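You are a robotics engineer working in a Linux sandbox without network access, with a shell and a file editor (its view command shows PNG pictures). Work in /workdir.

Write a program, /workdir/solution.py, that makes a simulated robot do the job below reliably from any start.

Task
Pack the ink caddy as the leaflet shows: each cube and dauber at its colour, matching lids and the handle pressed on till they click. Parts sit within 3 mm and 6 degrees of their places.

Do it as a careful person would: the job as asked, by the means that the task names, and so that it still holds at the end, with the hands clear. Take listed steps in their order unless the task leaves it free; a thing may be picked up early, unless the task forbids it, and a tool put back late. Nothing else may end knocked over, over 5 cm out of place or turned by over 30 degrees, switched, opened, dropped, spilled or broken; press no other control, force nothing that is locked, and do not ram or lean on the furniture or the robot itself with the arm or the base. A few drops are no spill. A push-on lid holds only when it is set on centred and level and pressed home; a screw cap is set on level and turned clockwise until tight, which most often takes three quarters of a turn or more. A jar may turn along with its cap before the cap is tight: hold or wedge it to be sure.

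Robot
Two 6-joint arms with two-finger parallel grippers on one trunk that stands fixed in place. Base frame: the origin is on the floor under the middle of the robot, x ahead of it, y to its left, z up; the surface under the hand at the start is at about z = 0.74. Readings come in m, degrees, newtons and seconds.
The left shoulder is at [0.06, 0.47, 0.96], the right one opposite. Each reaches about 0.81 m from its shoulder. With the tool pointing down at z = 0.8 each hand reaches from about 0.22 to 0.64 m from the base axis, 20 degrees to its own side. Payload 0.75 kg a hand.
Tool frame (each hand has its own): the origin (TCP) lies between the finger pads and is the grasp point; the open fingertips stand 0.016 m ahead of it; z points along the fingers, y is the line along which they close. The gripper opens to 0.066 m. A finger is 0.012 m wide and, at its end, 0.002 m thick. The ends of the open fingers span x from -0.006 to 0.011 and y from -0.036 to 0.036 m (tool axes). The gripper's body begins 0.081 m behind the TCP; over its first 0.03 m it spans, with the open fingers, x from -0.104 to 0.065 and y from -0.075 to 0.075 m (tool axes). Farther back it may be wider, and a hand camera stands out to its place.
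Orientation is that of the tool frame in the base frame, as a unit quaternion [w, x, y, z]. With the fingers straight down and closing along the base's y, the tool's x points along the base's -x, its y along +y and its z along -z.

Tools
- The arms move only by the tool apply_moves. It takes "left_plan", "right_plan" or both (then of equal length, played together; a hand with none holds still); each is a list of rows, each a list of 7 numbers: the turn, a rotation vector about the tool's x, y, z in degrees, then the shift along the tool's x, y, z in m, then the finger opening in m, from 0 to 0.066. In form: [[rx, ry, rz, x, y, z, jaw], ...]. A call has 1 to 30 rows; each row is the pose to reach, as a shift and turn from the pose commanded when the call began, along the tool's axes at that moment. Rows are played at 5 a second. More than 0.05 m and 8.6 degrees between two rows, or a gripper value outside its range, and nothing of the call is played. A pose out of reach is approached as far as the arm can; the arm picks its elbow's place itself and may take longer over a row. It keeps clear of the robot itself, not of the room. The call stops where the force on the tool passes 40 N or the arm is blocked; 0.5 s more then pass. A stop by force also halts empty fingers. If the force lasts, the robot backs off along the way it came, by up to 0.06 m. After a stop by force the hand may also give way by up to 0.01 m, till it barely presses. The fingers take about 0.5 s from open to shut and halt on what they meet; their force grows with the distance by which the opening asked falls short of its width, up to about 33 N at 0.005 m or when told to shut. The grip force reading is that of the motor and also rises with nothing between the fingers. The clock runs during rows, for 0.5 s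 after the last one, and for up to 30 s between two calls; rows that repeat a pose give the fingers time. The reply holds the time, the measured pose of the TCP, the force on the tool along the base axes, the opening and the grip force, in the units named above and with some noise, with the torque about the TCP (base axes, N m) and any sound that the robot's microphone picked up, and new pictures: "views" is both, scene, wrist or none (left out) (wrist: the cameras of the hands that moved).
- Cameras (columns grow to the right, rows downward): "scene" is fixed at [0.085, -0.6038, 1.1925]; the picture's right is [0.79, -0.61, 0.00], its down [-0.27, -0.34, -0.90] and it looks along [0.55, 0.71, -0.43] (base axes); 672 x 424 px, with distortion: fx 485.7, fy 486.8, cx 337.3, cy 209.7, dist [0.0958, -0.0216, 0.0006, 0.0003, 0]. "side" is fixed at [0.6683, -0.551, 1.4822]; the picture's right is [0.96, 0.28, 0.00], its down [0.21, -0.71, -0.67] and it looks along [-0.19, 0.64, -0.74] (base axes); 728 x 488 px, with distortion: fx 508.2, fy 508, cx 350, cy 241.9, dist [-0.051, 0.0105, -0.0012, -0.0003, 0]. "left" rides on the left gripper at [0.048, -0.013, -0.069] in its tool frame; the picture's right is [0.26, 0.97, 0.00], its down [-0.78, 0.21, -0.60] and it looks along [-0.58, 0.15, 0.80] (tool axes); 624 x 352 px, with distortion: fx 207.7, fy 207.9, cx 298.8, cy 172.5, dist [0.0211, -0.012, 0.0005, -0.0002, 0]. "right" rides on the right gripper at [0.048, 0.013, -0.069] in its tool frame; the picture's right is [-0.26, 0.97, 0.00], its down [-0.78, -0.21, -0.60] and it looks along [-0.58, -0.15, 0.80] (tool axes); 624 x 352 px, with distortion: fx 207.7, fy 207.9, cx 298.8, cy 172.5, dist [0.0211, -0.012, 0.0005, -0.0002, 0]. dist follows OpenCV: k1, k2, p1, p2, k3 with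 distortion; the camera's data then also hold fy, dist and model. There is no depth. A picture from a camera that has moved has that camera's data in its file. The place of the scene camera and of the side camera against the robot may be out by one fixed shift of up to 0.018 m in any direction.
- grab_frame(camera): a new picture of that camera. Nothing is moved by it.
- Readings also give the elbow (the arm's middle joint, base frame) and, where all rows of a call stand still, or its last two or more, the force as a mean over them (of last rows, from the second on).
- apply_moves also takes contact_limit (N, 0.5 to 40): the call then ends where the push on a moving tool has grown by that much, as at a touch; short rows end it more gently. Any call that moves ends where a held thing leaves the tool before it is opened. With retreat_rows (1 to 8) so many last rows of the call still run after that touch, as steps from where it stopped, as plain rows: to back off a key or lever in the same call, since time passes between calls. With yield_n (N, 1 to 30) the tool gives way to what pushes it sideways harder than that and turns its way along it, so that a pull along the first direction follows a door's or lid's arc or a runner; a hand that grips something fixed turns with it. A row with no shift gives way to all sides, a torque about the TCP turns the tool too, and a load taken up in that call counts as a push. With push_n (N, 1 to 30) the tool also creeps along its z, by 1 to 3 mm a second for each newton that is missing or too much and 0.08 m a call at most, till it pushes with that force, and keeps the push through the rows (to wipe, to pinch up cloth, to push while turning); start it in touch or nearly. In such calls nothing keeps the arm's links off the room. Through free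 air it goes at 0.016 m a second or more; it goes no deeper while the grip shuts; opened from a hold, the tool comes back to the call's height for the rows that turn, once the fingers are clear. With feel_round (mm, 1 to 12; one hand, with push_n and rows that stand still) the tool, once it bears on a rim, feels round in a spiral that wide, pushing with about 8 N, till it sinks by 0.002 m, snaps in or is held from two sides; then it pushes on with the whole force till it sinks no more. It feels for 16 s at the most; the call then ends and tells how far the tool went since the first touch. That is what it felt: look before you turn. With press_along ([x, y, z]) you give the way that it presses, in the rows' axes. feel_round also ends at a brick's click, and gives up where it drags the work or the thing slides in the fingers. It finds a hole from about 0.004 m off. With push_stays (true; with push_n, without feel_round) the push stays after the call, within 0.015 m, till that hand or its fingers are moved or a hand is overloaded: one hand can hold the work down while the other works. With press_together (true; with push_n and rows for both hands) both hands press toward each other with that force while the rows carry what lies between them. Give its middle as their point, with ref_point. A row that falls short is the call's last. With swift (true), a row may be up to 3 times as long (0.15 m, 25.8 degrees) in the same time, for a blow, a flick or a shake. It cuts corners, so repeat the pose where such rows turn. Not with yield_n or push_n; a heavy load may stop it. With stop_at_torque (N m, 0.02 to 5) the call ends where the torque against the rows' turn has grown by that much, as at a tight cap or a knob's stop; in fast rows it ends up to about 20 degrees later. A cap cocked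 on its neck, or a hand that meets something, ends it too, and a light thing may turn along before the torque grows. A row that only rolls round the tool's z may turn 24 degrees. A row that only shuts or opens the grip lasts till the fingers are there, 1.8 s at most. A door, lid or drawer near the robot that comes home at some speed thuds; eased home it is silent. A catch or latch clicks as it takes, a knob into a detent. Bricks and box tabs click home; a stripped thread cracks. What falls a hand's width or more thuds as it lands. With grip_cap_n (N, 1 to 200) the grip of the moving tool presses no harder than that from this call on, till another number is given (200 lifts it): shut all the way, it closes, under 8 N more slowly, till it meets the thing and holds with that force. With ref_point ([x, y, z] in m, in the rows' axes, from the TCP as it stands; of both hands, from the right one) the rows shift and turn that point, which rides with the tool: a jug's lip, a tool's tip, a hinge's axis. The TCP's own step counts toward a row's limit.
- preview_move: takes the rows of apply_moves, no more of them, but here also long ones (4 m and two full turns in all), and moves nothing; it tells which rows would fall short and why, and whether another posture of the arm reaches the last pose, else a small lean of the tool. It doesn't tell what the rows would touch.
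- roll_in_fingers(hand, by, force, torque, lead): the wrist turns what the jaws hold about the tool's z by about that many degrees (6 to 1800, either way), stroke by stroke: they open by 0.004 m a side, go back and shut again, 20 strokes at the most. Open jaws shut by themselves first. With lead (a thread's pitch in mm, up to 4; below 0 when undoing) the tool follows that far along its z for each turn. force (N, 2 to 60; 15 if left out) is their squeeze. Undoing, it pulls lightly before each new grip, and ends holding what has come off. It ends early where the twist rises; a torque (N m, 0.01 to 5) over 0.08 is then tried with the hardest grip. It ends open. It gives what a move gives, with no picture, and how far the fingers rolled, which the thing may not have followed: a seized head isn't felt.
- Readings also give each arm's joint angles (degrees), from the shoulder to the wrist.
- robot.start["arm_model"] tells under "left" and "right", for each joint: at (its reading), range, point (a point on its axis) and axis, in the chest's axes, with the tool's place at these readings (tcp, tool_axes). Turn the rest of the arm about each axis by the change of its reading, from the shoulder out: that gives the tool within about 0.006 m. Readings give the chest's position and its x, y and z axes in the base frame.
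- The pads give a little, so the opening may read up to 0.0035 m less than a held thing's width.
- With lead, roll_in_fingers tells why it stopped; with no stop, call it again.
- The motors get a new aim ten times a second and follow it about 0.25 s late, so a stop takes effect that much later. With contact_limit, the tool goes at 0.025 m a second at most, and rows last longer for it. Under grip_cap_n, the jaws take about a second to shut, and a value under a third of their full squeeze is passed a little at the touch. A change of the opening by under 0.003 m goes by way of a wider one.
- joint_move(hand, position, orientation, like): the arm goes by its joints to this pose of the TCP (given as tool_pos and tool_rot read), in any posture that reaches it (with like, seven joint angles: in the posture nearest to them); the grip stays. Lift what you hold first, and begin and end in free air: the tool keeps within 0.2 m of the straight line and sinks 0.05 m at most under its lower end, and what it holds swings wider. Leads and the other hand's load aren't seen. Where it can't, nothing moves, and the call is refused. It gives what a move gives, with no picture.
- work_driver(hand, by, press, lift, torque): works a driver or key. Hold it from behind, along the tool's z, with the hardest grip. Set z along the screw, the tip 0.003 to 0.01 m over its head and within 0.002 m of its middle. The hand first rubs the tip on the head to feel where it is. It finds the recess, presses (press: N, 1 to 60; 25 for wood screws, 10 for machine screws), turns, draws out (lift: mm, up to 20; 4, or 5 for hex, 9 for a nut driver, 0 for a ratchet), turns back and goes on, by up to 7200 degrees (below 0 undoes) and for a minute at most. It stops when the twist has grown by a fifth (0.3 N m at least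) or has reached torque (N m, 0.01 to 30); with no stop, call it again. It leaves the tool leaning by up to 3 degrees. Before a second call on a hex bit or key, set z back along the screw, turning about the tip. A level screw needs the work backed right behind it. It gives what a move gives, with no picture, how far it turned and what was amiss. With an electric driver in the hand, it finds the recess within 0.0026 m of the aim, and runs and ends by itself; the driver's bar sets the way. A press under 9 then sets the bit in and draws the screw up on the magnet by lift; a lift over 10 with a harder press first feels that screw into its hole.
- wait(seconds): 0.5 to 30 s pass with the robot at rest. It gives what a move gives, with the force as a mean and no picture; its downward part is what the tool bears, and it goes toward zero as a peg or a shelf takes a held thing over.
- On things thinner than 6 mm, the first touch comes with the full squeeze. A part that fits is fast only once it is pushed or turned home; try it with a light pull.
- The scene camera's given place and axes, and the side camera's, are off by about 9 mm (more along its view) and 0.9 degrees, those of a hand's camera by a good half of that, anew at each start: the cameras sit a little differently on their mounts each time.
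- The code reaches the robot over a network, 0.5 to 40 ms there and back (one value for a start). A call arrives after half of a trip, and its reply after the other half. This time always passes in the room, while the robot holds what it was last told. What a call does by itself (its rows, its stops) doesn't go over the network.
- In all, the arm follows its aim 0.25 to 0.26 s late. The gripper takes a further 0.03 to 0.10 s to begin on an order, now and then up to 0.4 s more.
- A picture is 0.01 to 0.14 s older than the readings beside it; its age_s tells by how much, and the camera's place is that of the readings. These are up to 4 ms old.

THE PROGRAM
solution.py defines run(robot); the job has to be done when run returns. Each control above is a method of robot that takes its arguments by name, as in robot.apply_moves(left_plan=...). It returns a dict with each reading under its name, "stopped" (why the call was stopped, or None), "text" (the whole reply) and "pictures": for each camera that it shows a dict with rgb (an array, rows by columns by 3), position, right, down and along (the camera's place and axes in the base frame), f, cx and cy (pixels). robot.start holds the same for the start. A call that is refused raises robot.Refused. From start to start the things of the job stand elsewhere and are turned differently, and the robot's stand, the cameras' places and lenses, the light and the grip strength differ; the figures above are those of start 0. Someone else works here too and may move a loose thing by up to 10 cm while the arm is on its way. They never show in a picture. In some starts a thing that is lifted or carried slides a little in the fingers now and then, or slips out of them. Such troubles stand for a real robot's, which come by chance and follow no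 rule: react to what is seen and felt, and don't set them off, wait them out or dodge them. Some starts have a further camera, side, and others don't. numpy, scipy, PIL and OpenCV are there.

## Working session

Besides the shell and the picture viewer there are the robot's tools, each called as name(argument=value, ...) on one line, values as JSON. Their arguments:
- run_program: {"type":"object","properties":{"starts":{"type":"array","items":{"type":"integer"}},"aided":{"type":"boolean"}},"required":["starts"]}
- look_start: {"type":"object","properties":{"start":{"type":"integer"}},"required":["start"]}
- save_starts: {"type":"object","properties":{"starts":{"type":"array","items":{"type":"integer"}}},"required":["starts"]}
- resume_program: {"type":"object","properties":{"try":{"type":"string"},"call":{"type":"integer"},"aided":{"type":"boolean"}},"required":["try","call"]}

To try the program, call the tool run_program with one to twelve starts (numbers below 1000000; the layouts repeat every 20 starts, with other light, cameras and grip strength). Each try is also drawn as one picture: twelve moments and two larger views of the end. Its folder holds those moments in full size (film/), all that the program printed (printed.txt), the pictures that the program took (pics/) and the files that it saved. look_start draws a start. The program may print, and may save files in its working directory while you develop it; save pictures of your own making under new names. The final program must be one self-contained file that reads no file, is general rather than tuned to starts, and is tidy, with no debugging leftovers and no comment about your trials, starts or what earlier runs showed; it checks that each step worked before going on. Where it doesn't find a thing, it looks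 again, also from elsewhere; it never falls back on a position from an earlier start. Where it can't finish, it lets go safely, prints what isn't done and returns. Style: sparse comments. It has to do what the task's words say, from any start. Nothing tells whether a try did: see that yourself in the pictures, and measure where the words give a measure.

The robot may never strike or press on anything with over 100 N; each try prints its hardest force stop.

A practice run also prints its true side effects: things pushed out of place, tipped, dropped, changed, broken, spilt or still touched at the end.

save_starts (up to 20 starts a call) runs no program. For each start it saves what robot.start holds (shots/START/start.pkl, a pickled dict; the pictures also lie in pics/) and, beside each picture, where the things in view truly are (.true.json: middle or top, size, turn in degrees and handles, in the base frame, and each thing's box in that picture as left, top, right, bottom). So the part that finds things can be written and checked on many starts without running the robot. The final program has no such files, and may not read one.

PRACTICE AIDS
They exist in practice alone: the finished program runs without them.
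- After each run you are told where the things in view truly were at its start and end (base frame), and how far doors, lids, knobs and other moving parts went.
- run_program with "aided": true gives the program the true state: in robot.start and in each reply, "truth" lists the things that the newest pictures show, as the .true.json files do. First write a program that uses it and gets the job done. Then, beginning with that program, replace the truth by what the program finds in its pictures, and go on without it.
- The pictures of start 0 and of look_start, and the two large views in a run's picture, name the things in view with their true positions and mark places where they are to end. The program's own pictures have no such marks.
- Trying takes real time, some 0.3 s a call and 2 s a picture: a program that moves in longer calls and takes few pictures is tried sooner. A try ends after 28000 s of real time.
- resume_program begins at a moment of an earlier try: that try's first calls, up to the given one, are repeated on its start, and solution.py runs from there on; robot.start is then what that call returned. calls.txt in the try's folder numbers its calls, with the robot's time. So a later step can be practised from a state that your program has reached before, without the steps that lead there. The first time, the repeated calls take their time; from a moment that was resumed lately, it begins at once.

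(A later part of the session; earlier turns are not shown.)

```bash
cd /workdir && cut -c1-190 runs/022_start20/log.txt | sed -n '1,125p'
```

```text
   4    4.2     1   fingers left 0.95
   6    8.8     1   fingers right 0.94
  10   18.7     2     fit sight_caddy 0.35 100 [-2.6  0.4 -2.9][ 3.1  4.6 -0.2]
  13   31.4     3     fit sight_caddy 0.15 48 [-5.5 -1.2 -3.2][0.2 3.5 0.8]
  15   36.1     4     fit sight_caddy 0.94 277 [-6.4 -1.6 -3.7][-3.1 -0.5  1. ]
  15   36.1     6   solve 4 rms [0.1 0.  0.  0.  0.1 0.2] max [0.2 0.1 0.  0.  0.1 0.2]
  15   36.1     7   caddy [523.1  55.7 740. ][  0.    0.  -89.4] {'name': 'weighted ink caddy', 'centre': [0.518, 0.055, 0.756], 'size': [0.2, 0.164, 0.032], 'yaw': -90.0, 'tilt': 0, 'foot_t
  40   80.5    13   solve 19 rms [0.3 0.3 0.2 1.1 1.2 1.1] max [0.8 0.7 0.5 3.4 4.1 3.6]
  40   80.5    42    red cube [411.7 308.6 756.4] 6
  40   80.5    42    orange cube [525.  382.4 760.1] 0
  40   80.5    42    yellow cube [457.  206.4 760.4] 1
  40   80.5    42    green cube [496.1 266.1 759.8] 0
  40   80.5    42    blue cube [526.9 329.4 760. ] 0
  40   80.5    42    purple cube [408.8 456.5 756.1] 17
  40   80.5    42    red lid [ 519.7 -271.2  755.8] 0
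  40   80.5    42    orange lid [ 432.8 -295.9  753.9] 27
  40   80.5    42    yellow lid [581.9 -82.7 753.2] 21
  40   80.5    42    green lid [ 452.  -109.3  755.3] 0
  40   80.5    42    blue lid [ 413.6 -187.3  746.8] 0
  40   80.5    42    purple lid [ 539.8 -160.4  755.8] 0
  40   80.5    42    red dauber [769.5 340.7 763.4] 0
  40   80.5    42    orange dauber [592.9 271.8 773.1] 0
  40   80.5    42    yellow dauber [590.1 352.  773.7] 0
  40   80.5    42    green dauber [646.8 206.7 753.5] 79
  40   80.5    42    blue dauber [605.5 505.5 764.9] 0
  40   80.5    42    purple dauber [641.8 350.2 749.9] 95
  40   80.5    42    handle [ 602.4 -219.3  794.5] 0
  40   80.5    42 advance red cube 1
  42  116.4    43     fit follow_caddy 0.95 158 [-0.2  0.3 -0.1][0.1 0.1 0. ]
  46  120.9    43     settled [-0.8  0.  -1.8]
  47  122.7    43     work miss [ 0.8  1.2 -1.3] [-8.9, 8.6, 7.2]
  49  132.2    43     work miss [-12.9  -1.4  -1.1] [13.0, -1.7, -0.8]
  51  136.1    43 advance red cube 2
  53  138.5    43     fit sight_caddy 0.92 261 [ 1.3  0.2 -1.3][ 0.   0.  -2.7]
  55  142.2    43     fit sight_caddy 0.94 244 [-0.2 -0.4 -0.8][0.  0.1 0. ]
  58  154.5    44     fit sight_caddy 0.91 274 [-0.7  1.2  2.3][-0.3 -0.1 -0. ]
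  60  158.2    44     fit sight_caddy 0.96 260 [-0.7  0.5  2.5][-0.4  0.1  0.1]
  60  158.2    46   solve 23 rms [0.3 0.3 0.2 1.  1.1 1.4] max [0.8 0.8 0.5 3.1 3.8 4.4]
  60  158.2    47   caddy [312.1  15.3 740. ][  0.    0.  -87.3] {'name': 'weighted ink caddy', 'centre': [0.308, 0.016, 0.756], 'size': [0.2, 0.164, 0.032], 'yaw': -88.0, 'tilt': 0, 'foot_t
  60  158.2    47   move red cube left pitch 0.0 open 46 from [411.7 308.6 756.4] tilt 6 lean 6 PACK lean 0
  63  171.6    48     update  [-4.   1.5  0.8][ 2.2 16.3 -2.2] err [1.6 0.2 1.7] tilt 12/15 []
  63  171.6    48   SETBACK things are not as they were last seen
  65  175.3    48 advance red cube 3
  65  175.3    48   move red cube left pitch 15.0 open 46 from [411.6 310.2 756.7] tilt 12 lean 4 PACK lean 15
  67  177.3    48     update  [ 6.3 -0.9 -5.4][ -4.6 -10.7  -0.4] err [ 4.  -2.1 -4.6] tilt 0/15 ['red cube moved 7']
  69  179.5    49     close 0.51 [-0.7 -0.3  1. ][-0.   0.  -0.7] err [ 3.3 -1.7 -3.6] tilt 0/15
  71  182.4    49     work miss [-0.9  0.2  0.5] [-1.2, 1.4, 8.2]
  72  184.0    49     gripped 0.0333
  75  191.3    49     fit follow_caddy 0.89 82 [ 0.5 -0.4 -0.1][-0.   0.1  0.1]
  75  191.3    49     fit check_hold 0.21 9 [ 0.5 -0.1 -0.2][ 0.3  0.1 -0.1]
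  78  194.7    49     settled [-0.3 -0.3  1.3]
  79  196.7    49     work [0.8 1.  3.1][-4.6 -4.8  0.1] [0.1, -1.7, 6.7]
  80  200.1    49     work [ 0.9  7.2 -1.5][0.9 0.5 0.4] [-1.4, 7.8, 13.9]
  84  204.6    49     fit follow_caddy 0.94 95 [-0.3 -0.1 -0.6][ 0.1  0.  -0.1]
  84  204.6    49     fit seated 0.18 8 [-0.1 -0.3 -0.3][ 0.2 -0.1  0. ]
  84  204.6    49     seated True err [ 3.  -7.6 -4. ] tilt 0/15
  84  204.6    49 advance orange cube 1
  84  204.6    49   move orange cube left pitch 7.5 open 46 from [525.  382.4 760.1] tilt 0 lean 7 PACK lean 7
  86  210.5    50     update  [-1.1 -0.8  0.2][ 0. -0.  0.] err [1.2 0.4 1.4] tilt 0/0 []
  88  213.0    51     close 0.77 [0.  0.6 0.3][-0.  -0.  -0.4] err [1.8 0.4 1.6] tilt 0/0
  90  215.7    51     work miss [-0.9  1.1 -0.7] [-0.3, 0.3, 2.4]
  91  216.8    51     gripped 0.0317
  94  225.1    51     fit follow_caddy 0.87 83 [ 0.3 -0.  -0.3][-0.2 -0.   0.1]
  94  225.1    51     fit check_hold 0.70 27 [ 0.3 -0.1 -0.6][-0.2  0.3  0.2]
  96  227.6    51     settled [-0.3 -0.   0.7]
  97  229.3    51     work [0.4 0.5 2.3][-4.9 -4.9  0.2] [2.2, -1.5, 4.7]
  98  232.7    51     work [-2.5  4.6 -0.5][0.7 0.7 0.6] [-7.1, 8.8, 16.2]
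 102  237.2    51     fit follow_caddy 0.77 81 [-4.2 -3.6 -0.4][-0.   0.   1.2]
 102  237.2    51     fit seated 0.64 27 [-0.3  0.4  1.2][-0.9 -0.9  0.6]
 102  237.2    51     seated True err [ 2.7 -1.6  0. ] tilt 0/0
 102  237.2    51 advance yellow cube 1
 102  237.2    51   move yellow cube left pitch 15.0 open 46 from [457.  206.4 760.4] tilt 1 lean 14 PACK lean 15
 104  241.1    52     update  [ 0.2  1.3 -1.5][ 0.  -0.1 -0.1] err [ 3.2  0.6 -0.1] tilt 1/0 ['green cube moved 11']
 106  243.6    52     close 0.83 [-0.5  0.1  0.5][ 0.  -0.   0.1] err [2.6 0.7 0.4] tilt 1/0
 108  246.5    53     work miss [-2.4  1.5 -2.7] [-0.1, -0.1, 2.3]
 109  247.7    53     gripped 0.0319
 112  254.6    53     fit follow_caddy 0.82 70 [ 0.1  0.4 -0.3][-0.  -0.  -0.1]
 112  254.6    53     fit check_hold 0.72 27 [-0.2 -0.  -0.1][ 0.   0.4 -0.1]
 114  257.0    53     settled [-0.6 -0.2 -0.6]
 115  258.8    53     work [0.4 0.2 3.1][-4.4 -5.   0. ] [-1.2, 1.1, 10.8]
 116  262.2    53     work [-2.1  3.1  1.2][0.8 0.5 0.1] [-7.6, 12.8, 16.3]
 120  266.6    53     fit follow_caddy 0.89 86 [-3.1 -2.5 -0.5][ 0.1 -0.1  0.2]
 120  266.6    53     fit seated 0.76 31 [0.5 0.3 0.2][0.3 0.1 0.1]
 120  266.6    53     seated True err [ 4.3 -0.5  0. ] tilt 0/0
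 120  266.6    53 advance green cube 1
 120  266.6    53   move green cube left pitch 0.0 open 46 from [487.5 262.1 765.6] tilt 20 lean 15 PACK lean 0
 123  274.7    54     update  [-11.2   8.   -2.4][14.7 13.8  9.3] err [ 2.  -0.5  0.3] tilt 0/0 ['green cube moved 11']
 123  274.7    54   SETBACK things are not as they were last seen
 125  278.3    54 advance green cube 2
 125  278.3    54   move green cube left pitch 0.0 open 46 from [495.  266.5 759.3] tilt 0 lean 0 PACK lean 0
 127  284.4    54     update  [0.5 0.9 0. ][-0.1  0.2 -0.3] err [2.8 0.2 0.4] tilt 0/0 []
 129  286.5    55     close 0.80 [-0.2  0.   0.3][ 0.  -0.   0.1] err [2.7 0.3 0.7] tilt 0/0
 131  289.1    55     work miss [ 0.3 -0.3  0.1] [2.7, -0.6, 2.1]
 132  290.3    55     gripped 0.0317
 135  297.8    55     fit follow_caddy 0.92 121 [-0.1  0.  -0.3][ 0.2  0.  -0. ]
 135  297.8    55     fit check_hold 0.50 19 [ 1.  -0.1  0.1][-0.1 -1.2  0.1]
 137  300.1    55     settled [-0.3  0.2  0.9]
 138  301.9    55     work [0.9 0.3 3.3][-4.9 -5.1  0. ] [1.3, -3.7, 3.0]
 139  305.3    55     work [-1.8  4.1 -0.5][0.7 0.2 0.2] [-3.7, 7.2, 11.8]
 143  310.0    55     fit follow_caddy 0.93 156 [-3.9 -2.9 -0.7][ 0.3 -0.  -0.3]
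 143  310.0    55     fit seated 0.74 29 [-0.7  0.5  0.1][-0.6 -0.2  0.1]
 143  310.0    55     seated True err [ 2.8 -1.7  0. ] tilt 0/0
 143  310.0    55 advance blue cube 1
 143  310.0    55   move blue cube left pitch 0.0 open 46 from [526.7 331.1 759.7] tilt 0 lean 0 PACK lean 0
 145  315.5    56     update  [-0.6 -0.3  0.4][0.1 0.1 0.5] err [2.2 0.8 1.1] tilt 0/0 []
 147  317.8    56     close 0.83 [-0.1 -0.1  0.3][-0.   0.  -0.2] err [2.1 0.7 1.4] tilt 0/0
 149  320.6    56     work miss [-0.5  0.4 -0.9] [0.6, -0.3, 1.8]
 150  321.7    56     gripped 0.0318
 153  329.9    56     fit follow_caddy 0.92 103 [ 0.1  0.1 -0.3][ 0.3  0.  -0. ]
 153  329.9    57     fit check_hold 0.65 25 [ 0.8 -0.  -0.5][ 0.  -1.3 -0. ]
 155  332.1    57     settled [ 0.2 -0.3  0.4]
 156  333.9    57     work [0.4 0.5 1.9][-4.8 -4.5  0.2] [1.1, -2.7, 3.6]
 157  337.3    57     work [-3.1  5.  -0.5][ 0.9  0.5 -0.3] [-6.4, 13.4, 16.9]
 161  341.7    57     fit follow_caddy 0.91 118 [-4.6 -3.6 -0.5][ 0.3  0.  -1.2]
 161  341.7    57     fit seated 0.84 33 [-0.2 -0.3  0.9][-1.7 -0.5  0.8]
 161  341.7    57     seated True err [ 3.6 -1.3  0. ] tilt 0/0
 161  341.7    57 advance purple cube 1
 161  341.7    57   move purple cube left pitch -7.5 open 46 from [408.8 456.5 756.1] tilt 17 lean 9 PACK lean -7
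 163  348.6    57     update  [-7.8  2.8  2.9][ 1.  18.   0.3] err [-0.8  3.   2.4] tilt 8/23 []
 163  348.6    57   SETBACK things are not as they were last seen
 165  352.1    57 advance purple cube 2
 165  352.1    58   move purple cube left pitch 0.0 open 46 from [407.2 462.  757.4] tilt 8 lean 8 PACK lean 0
 167  357.6    58     update  [-1.9 -6.2 -0.6][-24.9   7.3  -1. ] err [0.3 1.3 0.7] tilt 23/23 []
 167  357.6    58   SETBACK things are not as they were last seen
 169  361.0    58 advance purple cube 3
```

```bash
cd /workdir; ls; wc -l src/*.py rec.py; cat mk.sh; cat rec.py
```

```text
C7.pkl
__pycache__
c7.pkl
caddyfit.pkl
cal0.pkl
cal7.pkl
dev
dv.py
ed.py
exp1.py
exp10.py
exp11.py
exp2.py
exp3.py
exp4.py
exp5.py
exp6.py
exp7.py
exp8.py
exp9.py
exp_common.py
fitcaddy.py
handle.pkl
held2.pkl
lg.py
m7.pkl
mk.sh
mont.py
pics
rec.py
runs
shots
show_truth.py
solution.py
src
src_ctx4
start0
state1.pkl
state2.pkl
sv.py
t1.py
t10.py
t11.py
t12.py
t13.py
t14.py
t15.py
t16.py
t17.py
t18.py
t19.py
t2.py
t20.py
t21.py
t22.py
t23.py
t24.py
t25.py
t26.py
t27.py
t28.py
t29.py
t3.py
t30.py
t4.py
t5.py
t6.py
t7.py
t8.py
t9.py
u1.py
u10.py
u11.py
u12.py
u13.py
u14.py
u15.py
u16.py
u17.py
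u18.py
u19.py
u2.py
u3.py
u4.py
u5.py
u6.py
u7.py
u8.py
u9.py
v
w1.py
w2.py
w3.py
w4.py
w5.py
  206 src/a_geometry.py
  180 src/b_vision.py
  140 src/c_caddy.py
   75 src/d_hand.py
   54 src/e_calibration.py
  229 src/f_parts.py
  151 src/g_arm.py
  176 src/h_scene.py
  152 src/i_plan.py
  339 src/j_job.py
  196 rec.py
 1898 total
#!/bin/bash
# mk.sh: dev build (with logging);  mk.sh final: the plain program
cd /workdir
if [ "$1" = final ]; then cat src/[a-z]_*.py > solution.py; else cat src/[a-z]_*.py rec.py > solution.py; fi
python -m py_compile solution.py


# ---------------------------------------------------------------- development only
import pickle, time, os, traceback, sys
np.set_printoptions(precision=1, suppress=True, linewidth=200)
LOG, EVENTS, CFG = open("log.txt", "w"), open("events.pkl", "wb"), {}
if os.path.exists("/workdir/cfg.py"):
    exec(open("/workdir/cfg.py").read(), CFG)


class Recorder:
    def __init__(self, robot):
        self.robot, self.start, self.Refused, self.calls, self.t, self.truth = robot, robot.start, robot.Refused, 0, 0, {}
        self.note(robot.start)

    def note(self, reply):
        self.t = reply.get("t", self.t)
        self.truth = {t["name"].replace("ink ", ""): t for t in reply.get("truth") or []} or self.truth
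        if reply.get("heard") or reply.get("stopped"):
            log("   HEARD", reply.get("heard"), "STOP", reply.get("stopped"))

    def __getattr__(self, name):
        if name.startswith("__"):

        def call(**options):
            self.calls += 1
            try:
                reply = getattr(self.robot, name)(**options)
            except self.Refused as refusal:
                log("REFUSED", name, str(refusal)[:200])
                raise
            self.note(reply)
            return reply
        return call


def log(*a):
    print(f"{REC.calls:4d} {REC.t:6.1f} {time.process_time():5.0f}", *a, file=LOG, flush=True)


def show(T):
    return "None" if T is None else f"{T[:3, 3] * 1e3}{deg(turn_of(T[:3, :3]))}"


def snapshot():
    s = JOB.scene
    return dict(cal={k: v for k, v in JOB.calibration.__dict__.items()}, caddy=s.caddy, leaflet=s.leaflet, mats={h: m.pose for h, m in s.mats.items()},
                parts=[{k: getattr(p, k) for k in ("pose", "place", "lost", "packed", "moves")} for p in s.parts],
                arms={h: {k: (str(v) if k == "load" and v else v) for k, v in a.__dict__.items() if k not in ("robot", "calibration", "reply")} for h, a in JOB.arms.items()},
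                known=JOB.caddy_known, arm=JOB.arm and JOB.arm.hand)


def event(kind, **data):
    state = snapshot()
    if kind != "advance":
        state["cal"] = {k: v for k, v in state["cal"].items() if k != "sightings"}
    pickle.dump(dict(kind=kind, call=REC.calls, state=state, truth=REC.truth, **data), EVENTS)
    EVENTS.flush()


def spy(cls, name, before=None, after=None):
    inner = getattr(cls, name)

    def outer(*a, **k):
        kept = before(*a, **k) if before else None
        result = inner(*a, **k)
        if after:
            after(kept, result, *a, **k)
        return result
    setattr(cls, name, outer)


def off_truth(part, pose):
    t = REC.truth.get(str(part))
    if t is None or pose is None:
        return ""
    return f"err {(apply(pose, part.height / 2 * Z) - t['centre']) * 1e3} tilt {tilt_of(pose):.0f}/{t['tilt']}"


def after_look(_, view, arm):
    view.call = REC.calls
    event("look", hand=arm.hand, q=view.q, opening=view.opening, by=sys._getframe(2).f_code.co_name)


def after_fit(_, fit, views, model, pose, *a, **k):
    by = sys._getframe(2).f_code.co_name
    if by in ("check_hold", "seated", "follow_caddy", "sight_caddy"):
        log("    fit", by, f"{fit.share:.2f} {fit.count:.0f}", show(inv(pose) @ fit.pose))


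def after_refit(_, result, scene, part, guess, views):
    if sys._getframe(2).f_code.co_name == "pick":
        log("    close", f"{result[1]:.2f}", show(inv(guess) @ result[0]), off_truth(part, result[0]))


def after_update(old, _, scene, view, focus):
    log("    update", "LOST" if focus.lost else "", show(inv(old[str(focus)]) @ focus.pose), off_truth(focus, focus.pose),
        [f"{p} moved {norm(apply(old[str(p)], p.height / 2 * Z) - p.middle) * 1e3:.0f}" for p in scene.parts
         if p.pose is not None and norm(apply(old[str(p)], p.height / 2 * Z) - p.middle) > 0.006])


def after_work(_, __, arm, stages, *a):
    if sys._getframe(2).f_code.co_name == "insert":
        goal = sys._getframe(2).f_locals["goal"]
        log("    work", show(inv(goal) @ arm.pose @ arm.hold), arm.reply[arm.hand + "_contact_force"])
    elif sys._getframe(2).f_code.co_name != "relax":
        log("    work miss", (arm.pose - stages[-1][0])[:3, 3] * 1e3, arm.reply[arm.hand + "_contact_force"])


def before_transfer(job, part, move):
    lean = lambda T: deg(np.arctan2(-T[2, 0], -T[2, 2]))
    g = part.grasps[move.pitch]
    log("  move", part, move.hand, "pitch", PITCHES[move.pitch], f"open {move.opening * 1e3:.0f} from", part.middle * 1e3, f"tilt {tilt_of(part.pose):.0f} lean {lean(move.source @ g):.0f}",
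        "PACK" if move.packs else f"to {move.target[:3, 3] * 1e3} tilt {tilt_of(move.target):.0f}", f"lean {lean(move.target @ g):.0f}")


def before_advance(job, part):
    log("advance", part, part.moves)
    event("advance", part=str(part))


def after_survey(_, __, job):
    for p in job.scene.parts:
        log("  ", p, "LOST" if p.lost else f"{p.middle * 1e3} {tilt_of(p.pose):.0f}")


def after_solve(_, __, cal):
    res = np.array([twist_of(inv(cal.tool(h, q) @ cal.mounts[h] @ seen) @ cal.pose_of(m)) * [57, 57, 57, 1e3, 1e3, 1e3] for h, q, seen, w, m in cal.sightings])
    log("  solve", len(res), "rms", np.sqrt((res ** 2).mean(0)), "max", abs(res).max(0))


spy(Arm, "look", after=after_look)
spy(Arm, "work", after=after_work)
spy(Arm, "settle", after=lambda _, __, arm, T: log("    settled", (arm.pose - T)[:3, 3] * 1e3))
spy(Arm, "grip", after=lambda _, __, arm, opening: opening or log("    gripped", arm.opening))
spy(Scene, "refit", after=after_refit)
spy(Scene, "update", lambda scene, view, focus: {str(p): p.pose for p in scene.parts}, after_update)
spy(Job, "transfer", before_transfer)
spy(Job, "advance", before_advance)
spy(Job, "survey", after=after_survey)
spy(Job, "search", after=lambda _, __, job, part: log("  found", part, part.middle * 1e3, off_truth(part, part.pose)))
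spy(Job, "seated", after=lambda _, ok, job, part, view: log("    seated", ok, off_truth(part, job.scene.caddy @ part.place)))
spy(Job, "withdraw", lambda job: log("  SETBACK", sys.exception()))
spy(Job, "locate_caddy", after=lambda _, __, job, guess: log("  caddy", show(job.scene.caddy), REC.truth.get("weighted caddy")))
spy(Calibration, "solve", after=after_solve)
spy(Calibration, "add_fingers", lambda cal, hand, fit: log("  fingers", hand, round(fit.share, 2)))
plain_fit, plain_run, plain_init = fit_pose, run, Job.__init__


def fit_pose(*a, **k):
    fit = plain_fit(*a, **k)
    after_fit(None, fit, *a, **k)
    return fit


def job_init(job, robot):
    global JOB
    plain_init(job, robot)
    JOB = job
    if CFG.get("resume"):
        folder, call = CFG["resume"]
        with open(f"/workdir/runs/{folder}/events.pkl", "rb") as f:
            while True:
                e = pickle.load(f)
                if e["kind"] == "advance" and e["call"] == call:
                    break
        s, scene = e["state"], job.scene
        job.calibration.__dict__.update(s["cal"])
        scene.caddy, scene.leaflet, job.caddy_known, job.arm = s["caddy"], s["leaflet"], s["known"], job.arms[s["arm"]]
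        job.marks = itertools.count(100)
        for h in SIDE:
            scene.mats[h].pose = s["mats"][h]
            job.arms[h].jaw = s["arms"][h]["jaw"]
        for p, d in zip(scene.parts, s["parts"]):
            p.__dict__.update(d)
            p.moves = 0
        job.survey = lambda: None
        REC.calls = call + 2
    if "setup" in CFG:
        CFG["setup"](job, globals())


Job.__init__ = job_init


def run(robot):
    global REC
    REC = Recorder.__new__(Recorder)
    REC.__init__(robot)
    try:
        plain_run(REC)
    except Exception:
        log(traceback.format_exc())
        print(traceback.format_exc()[-900:])
    log("end")
```

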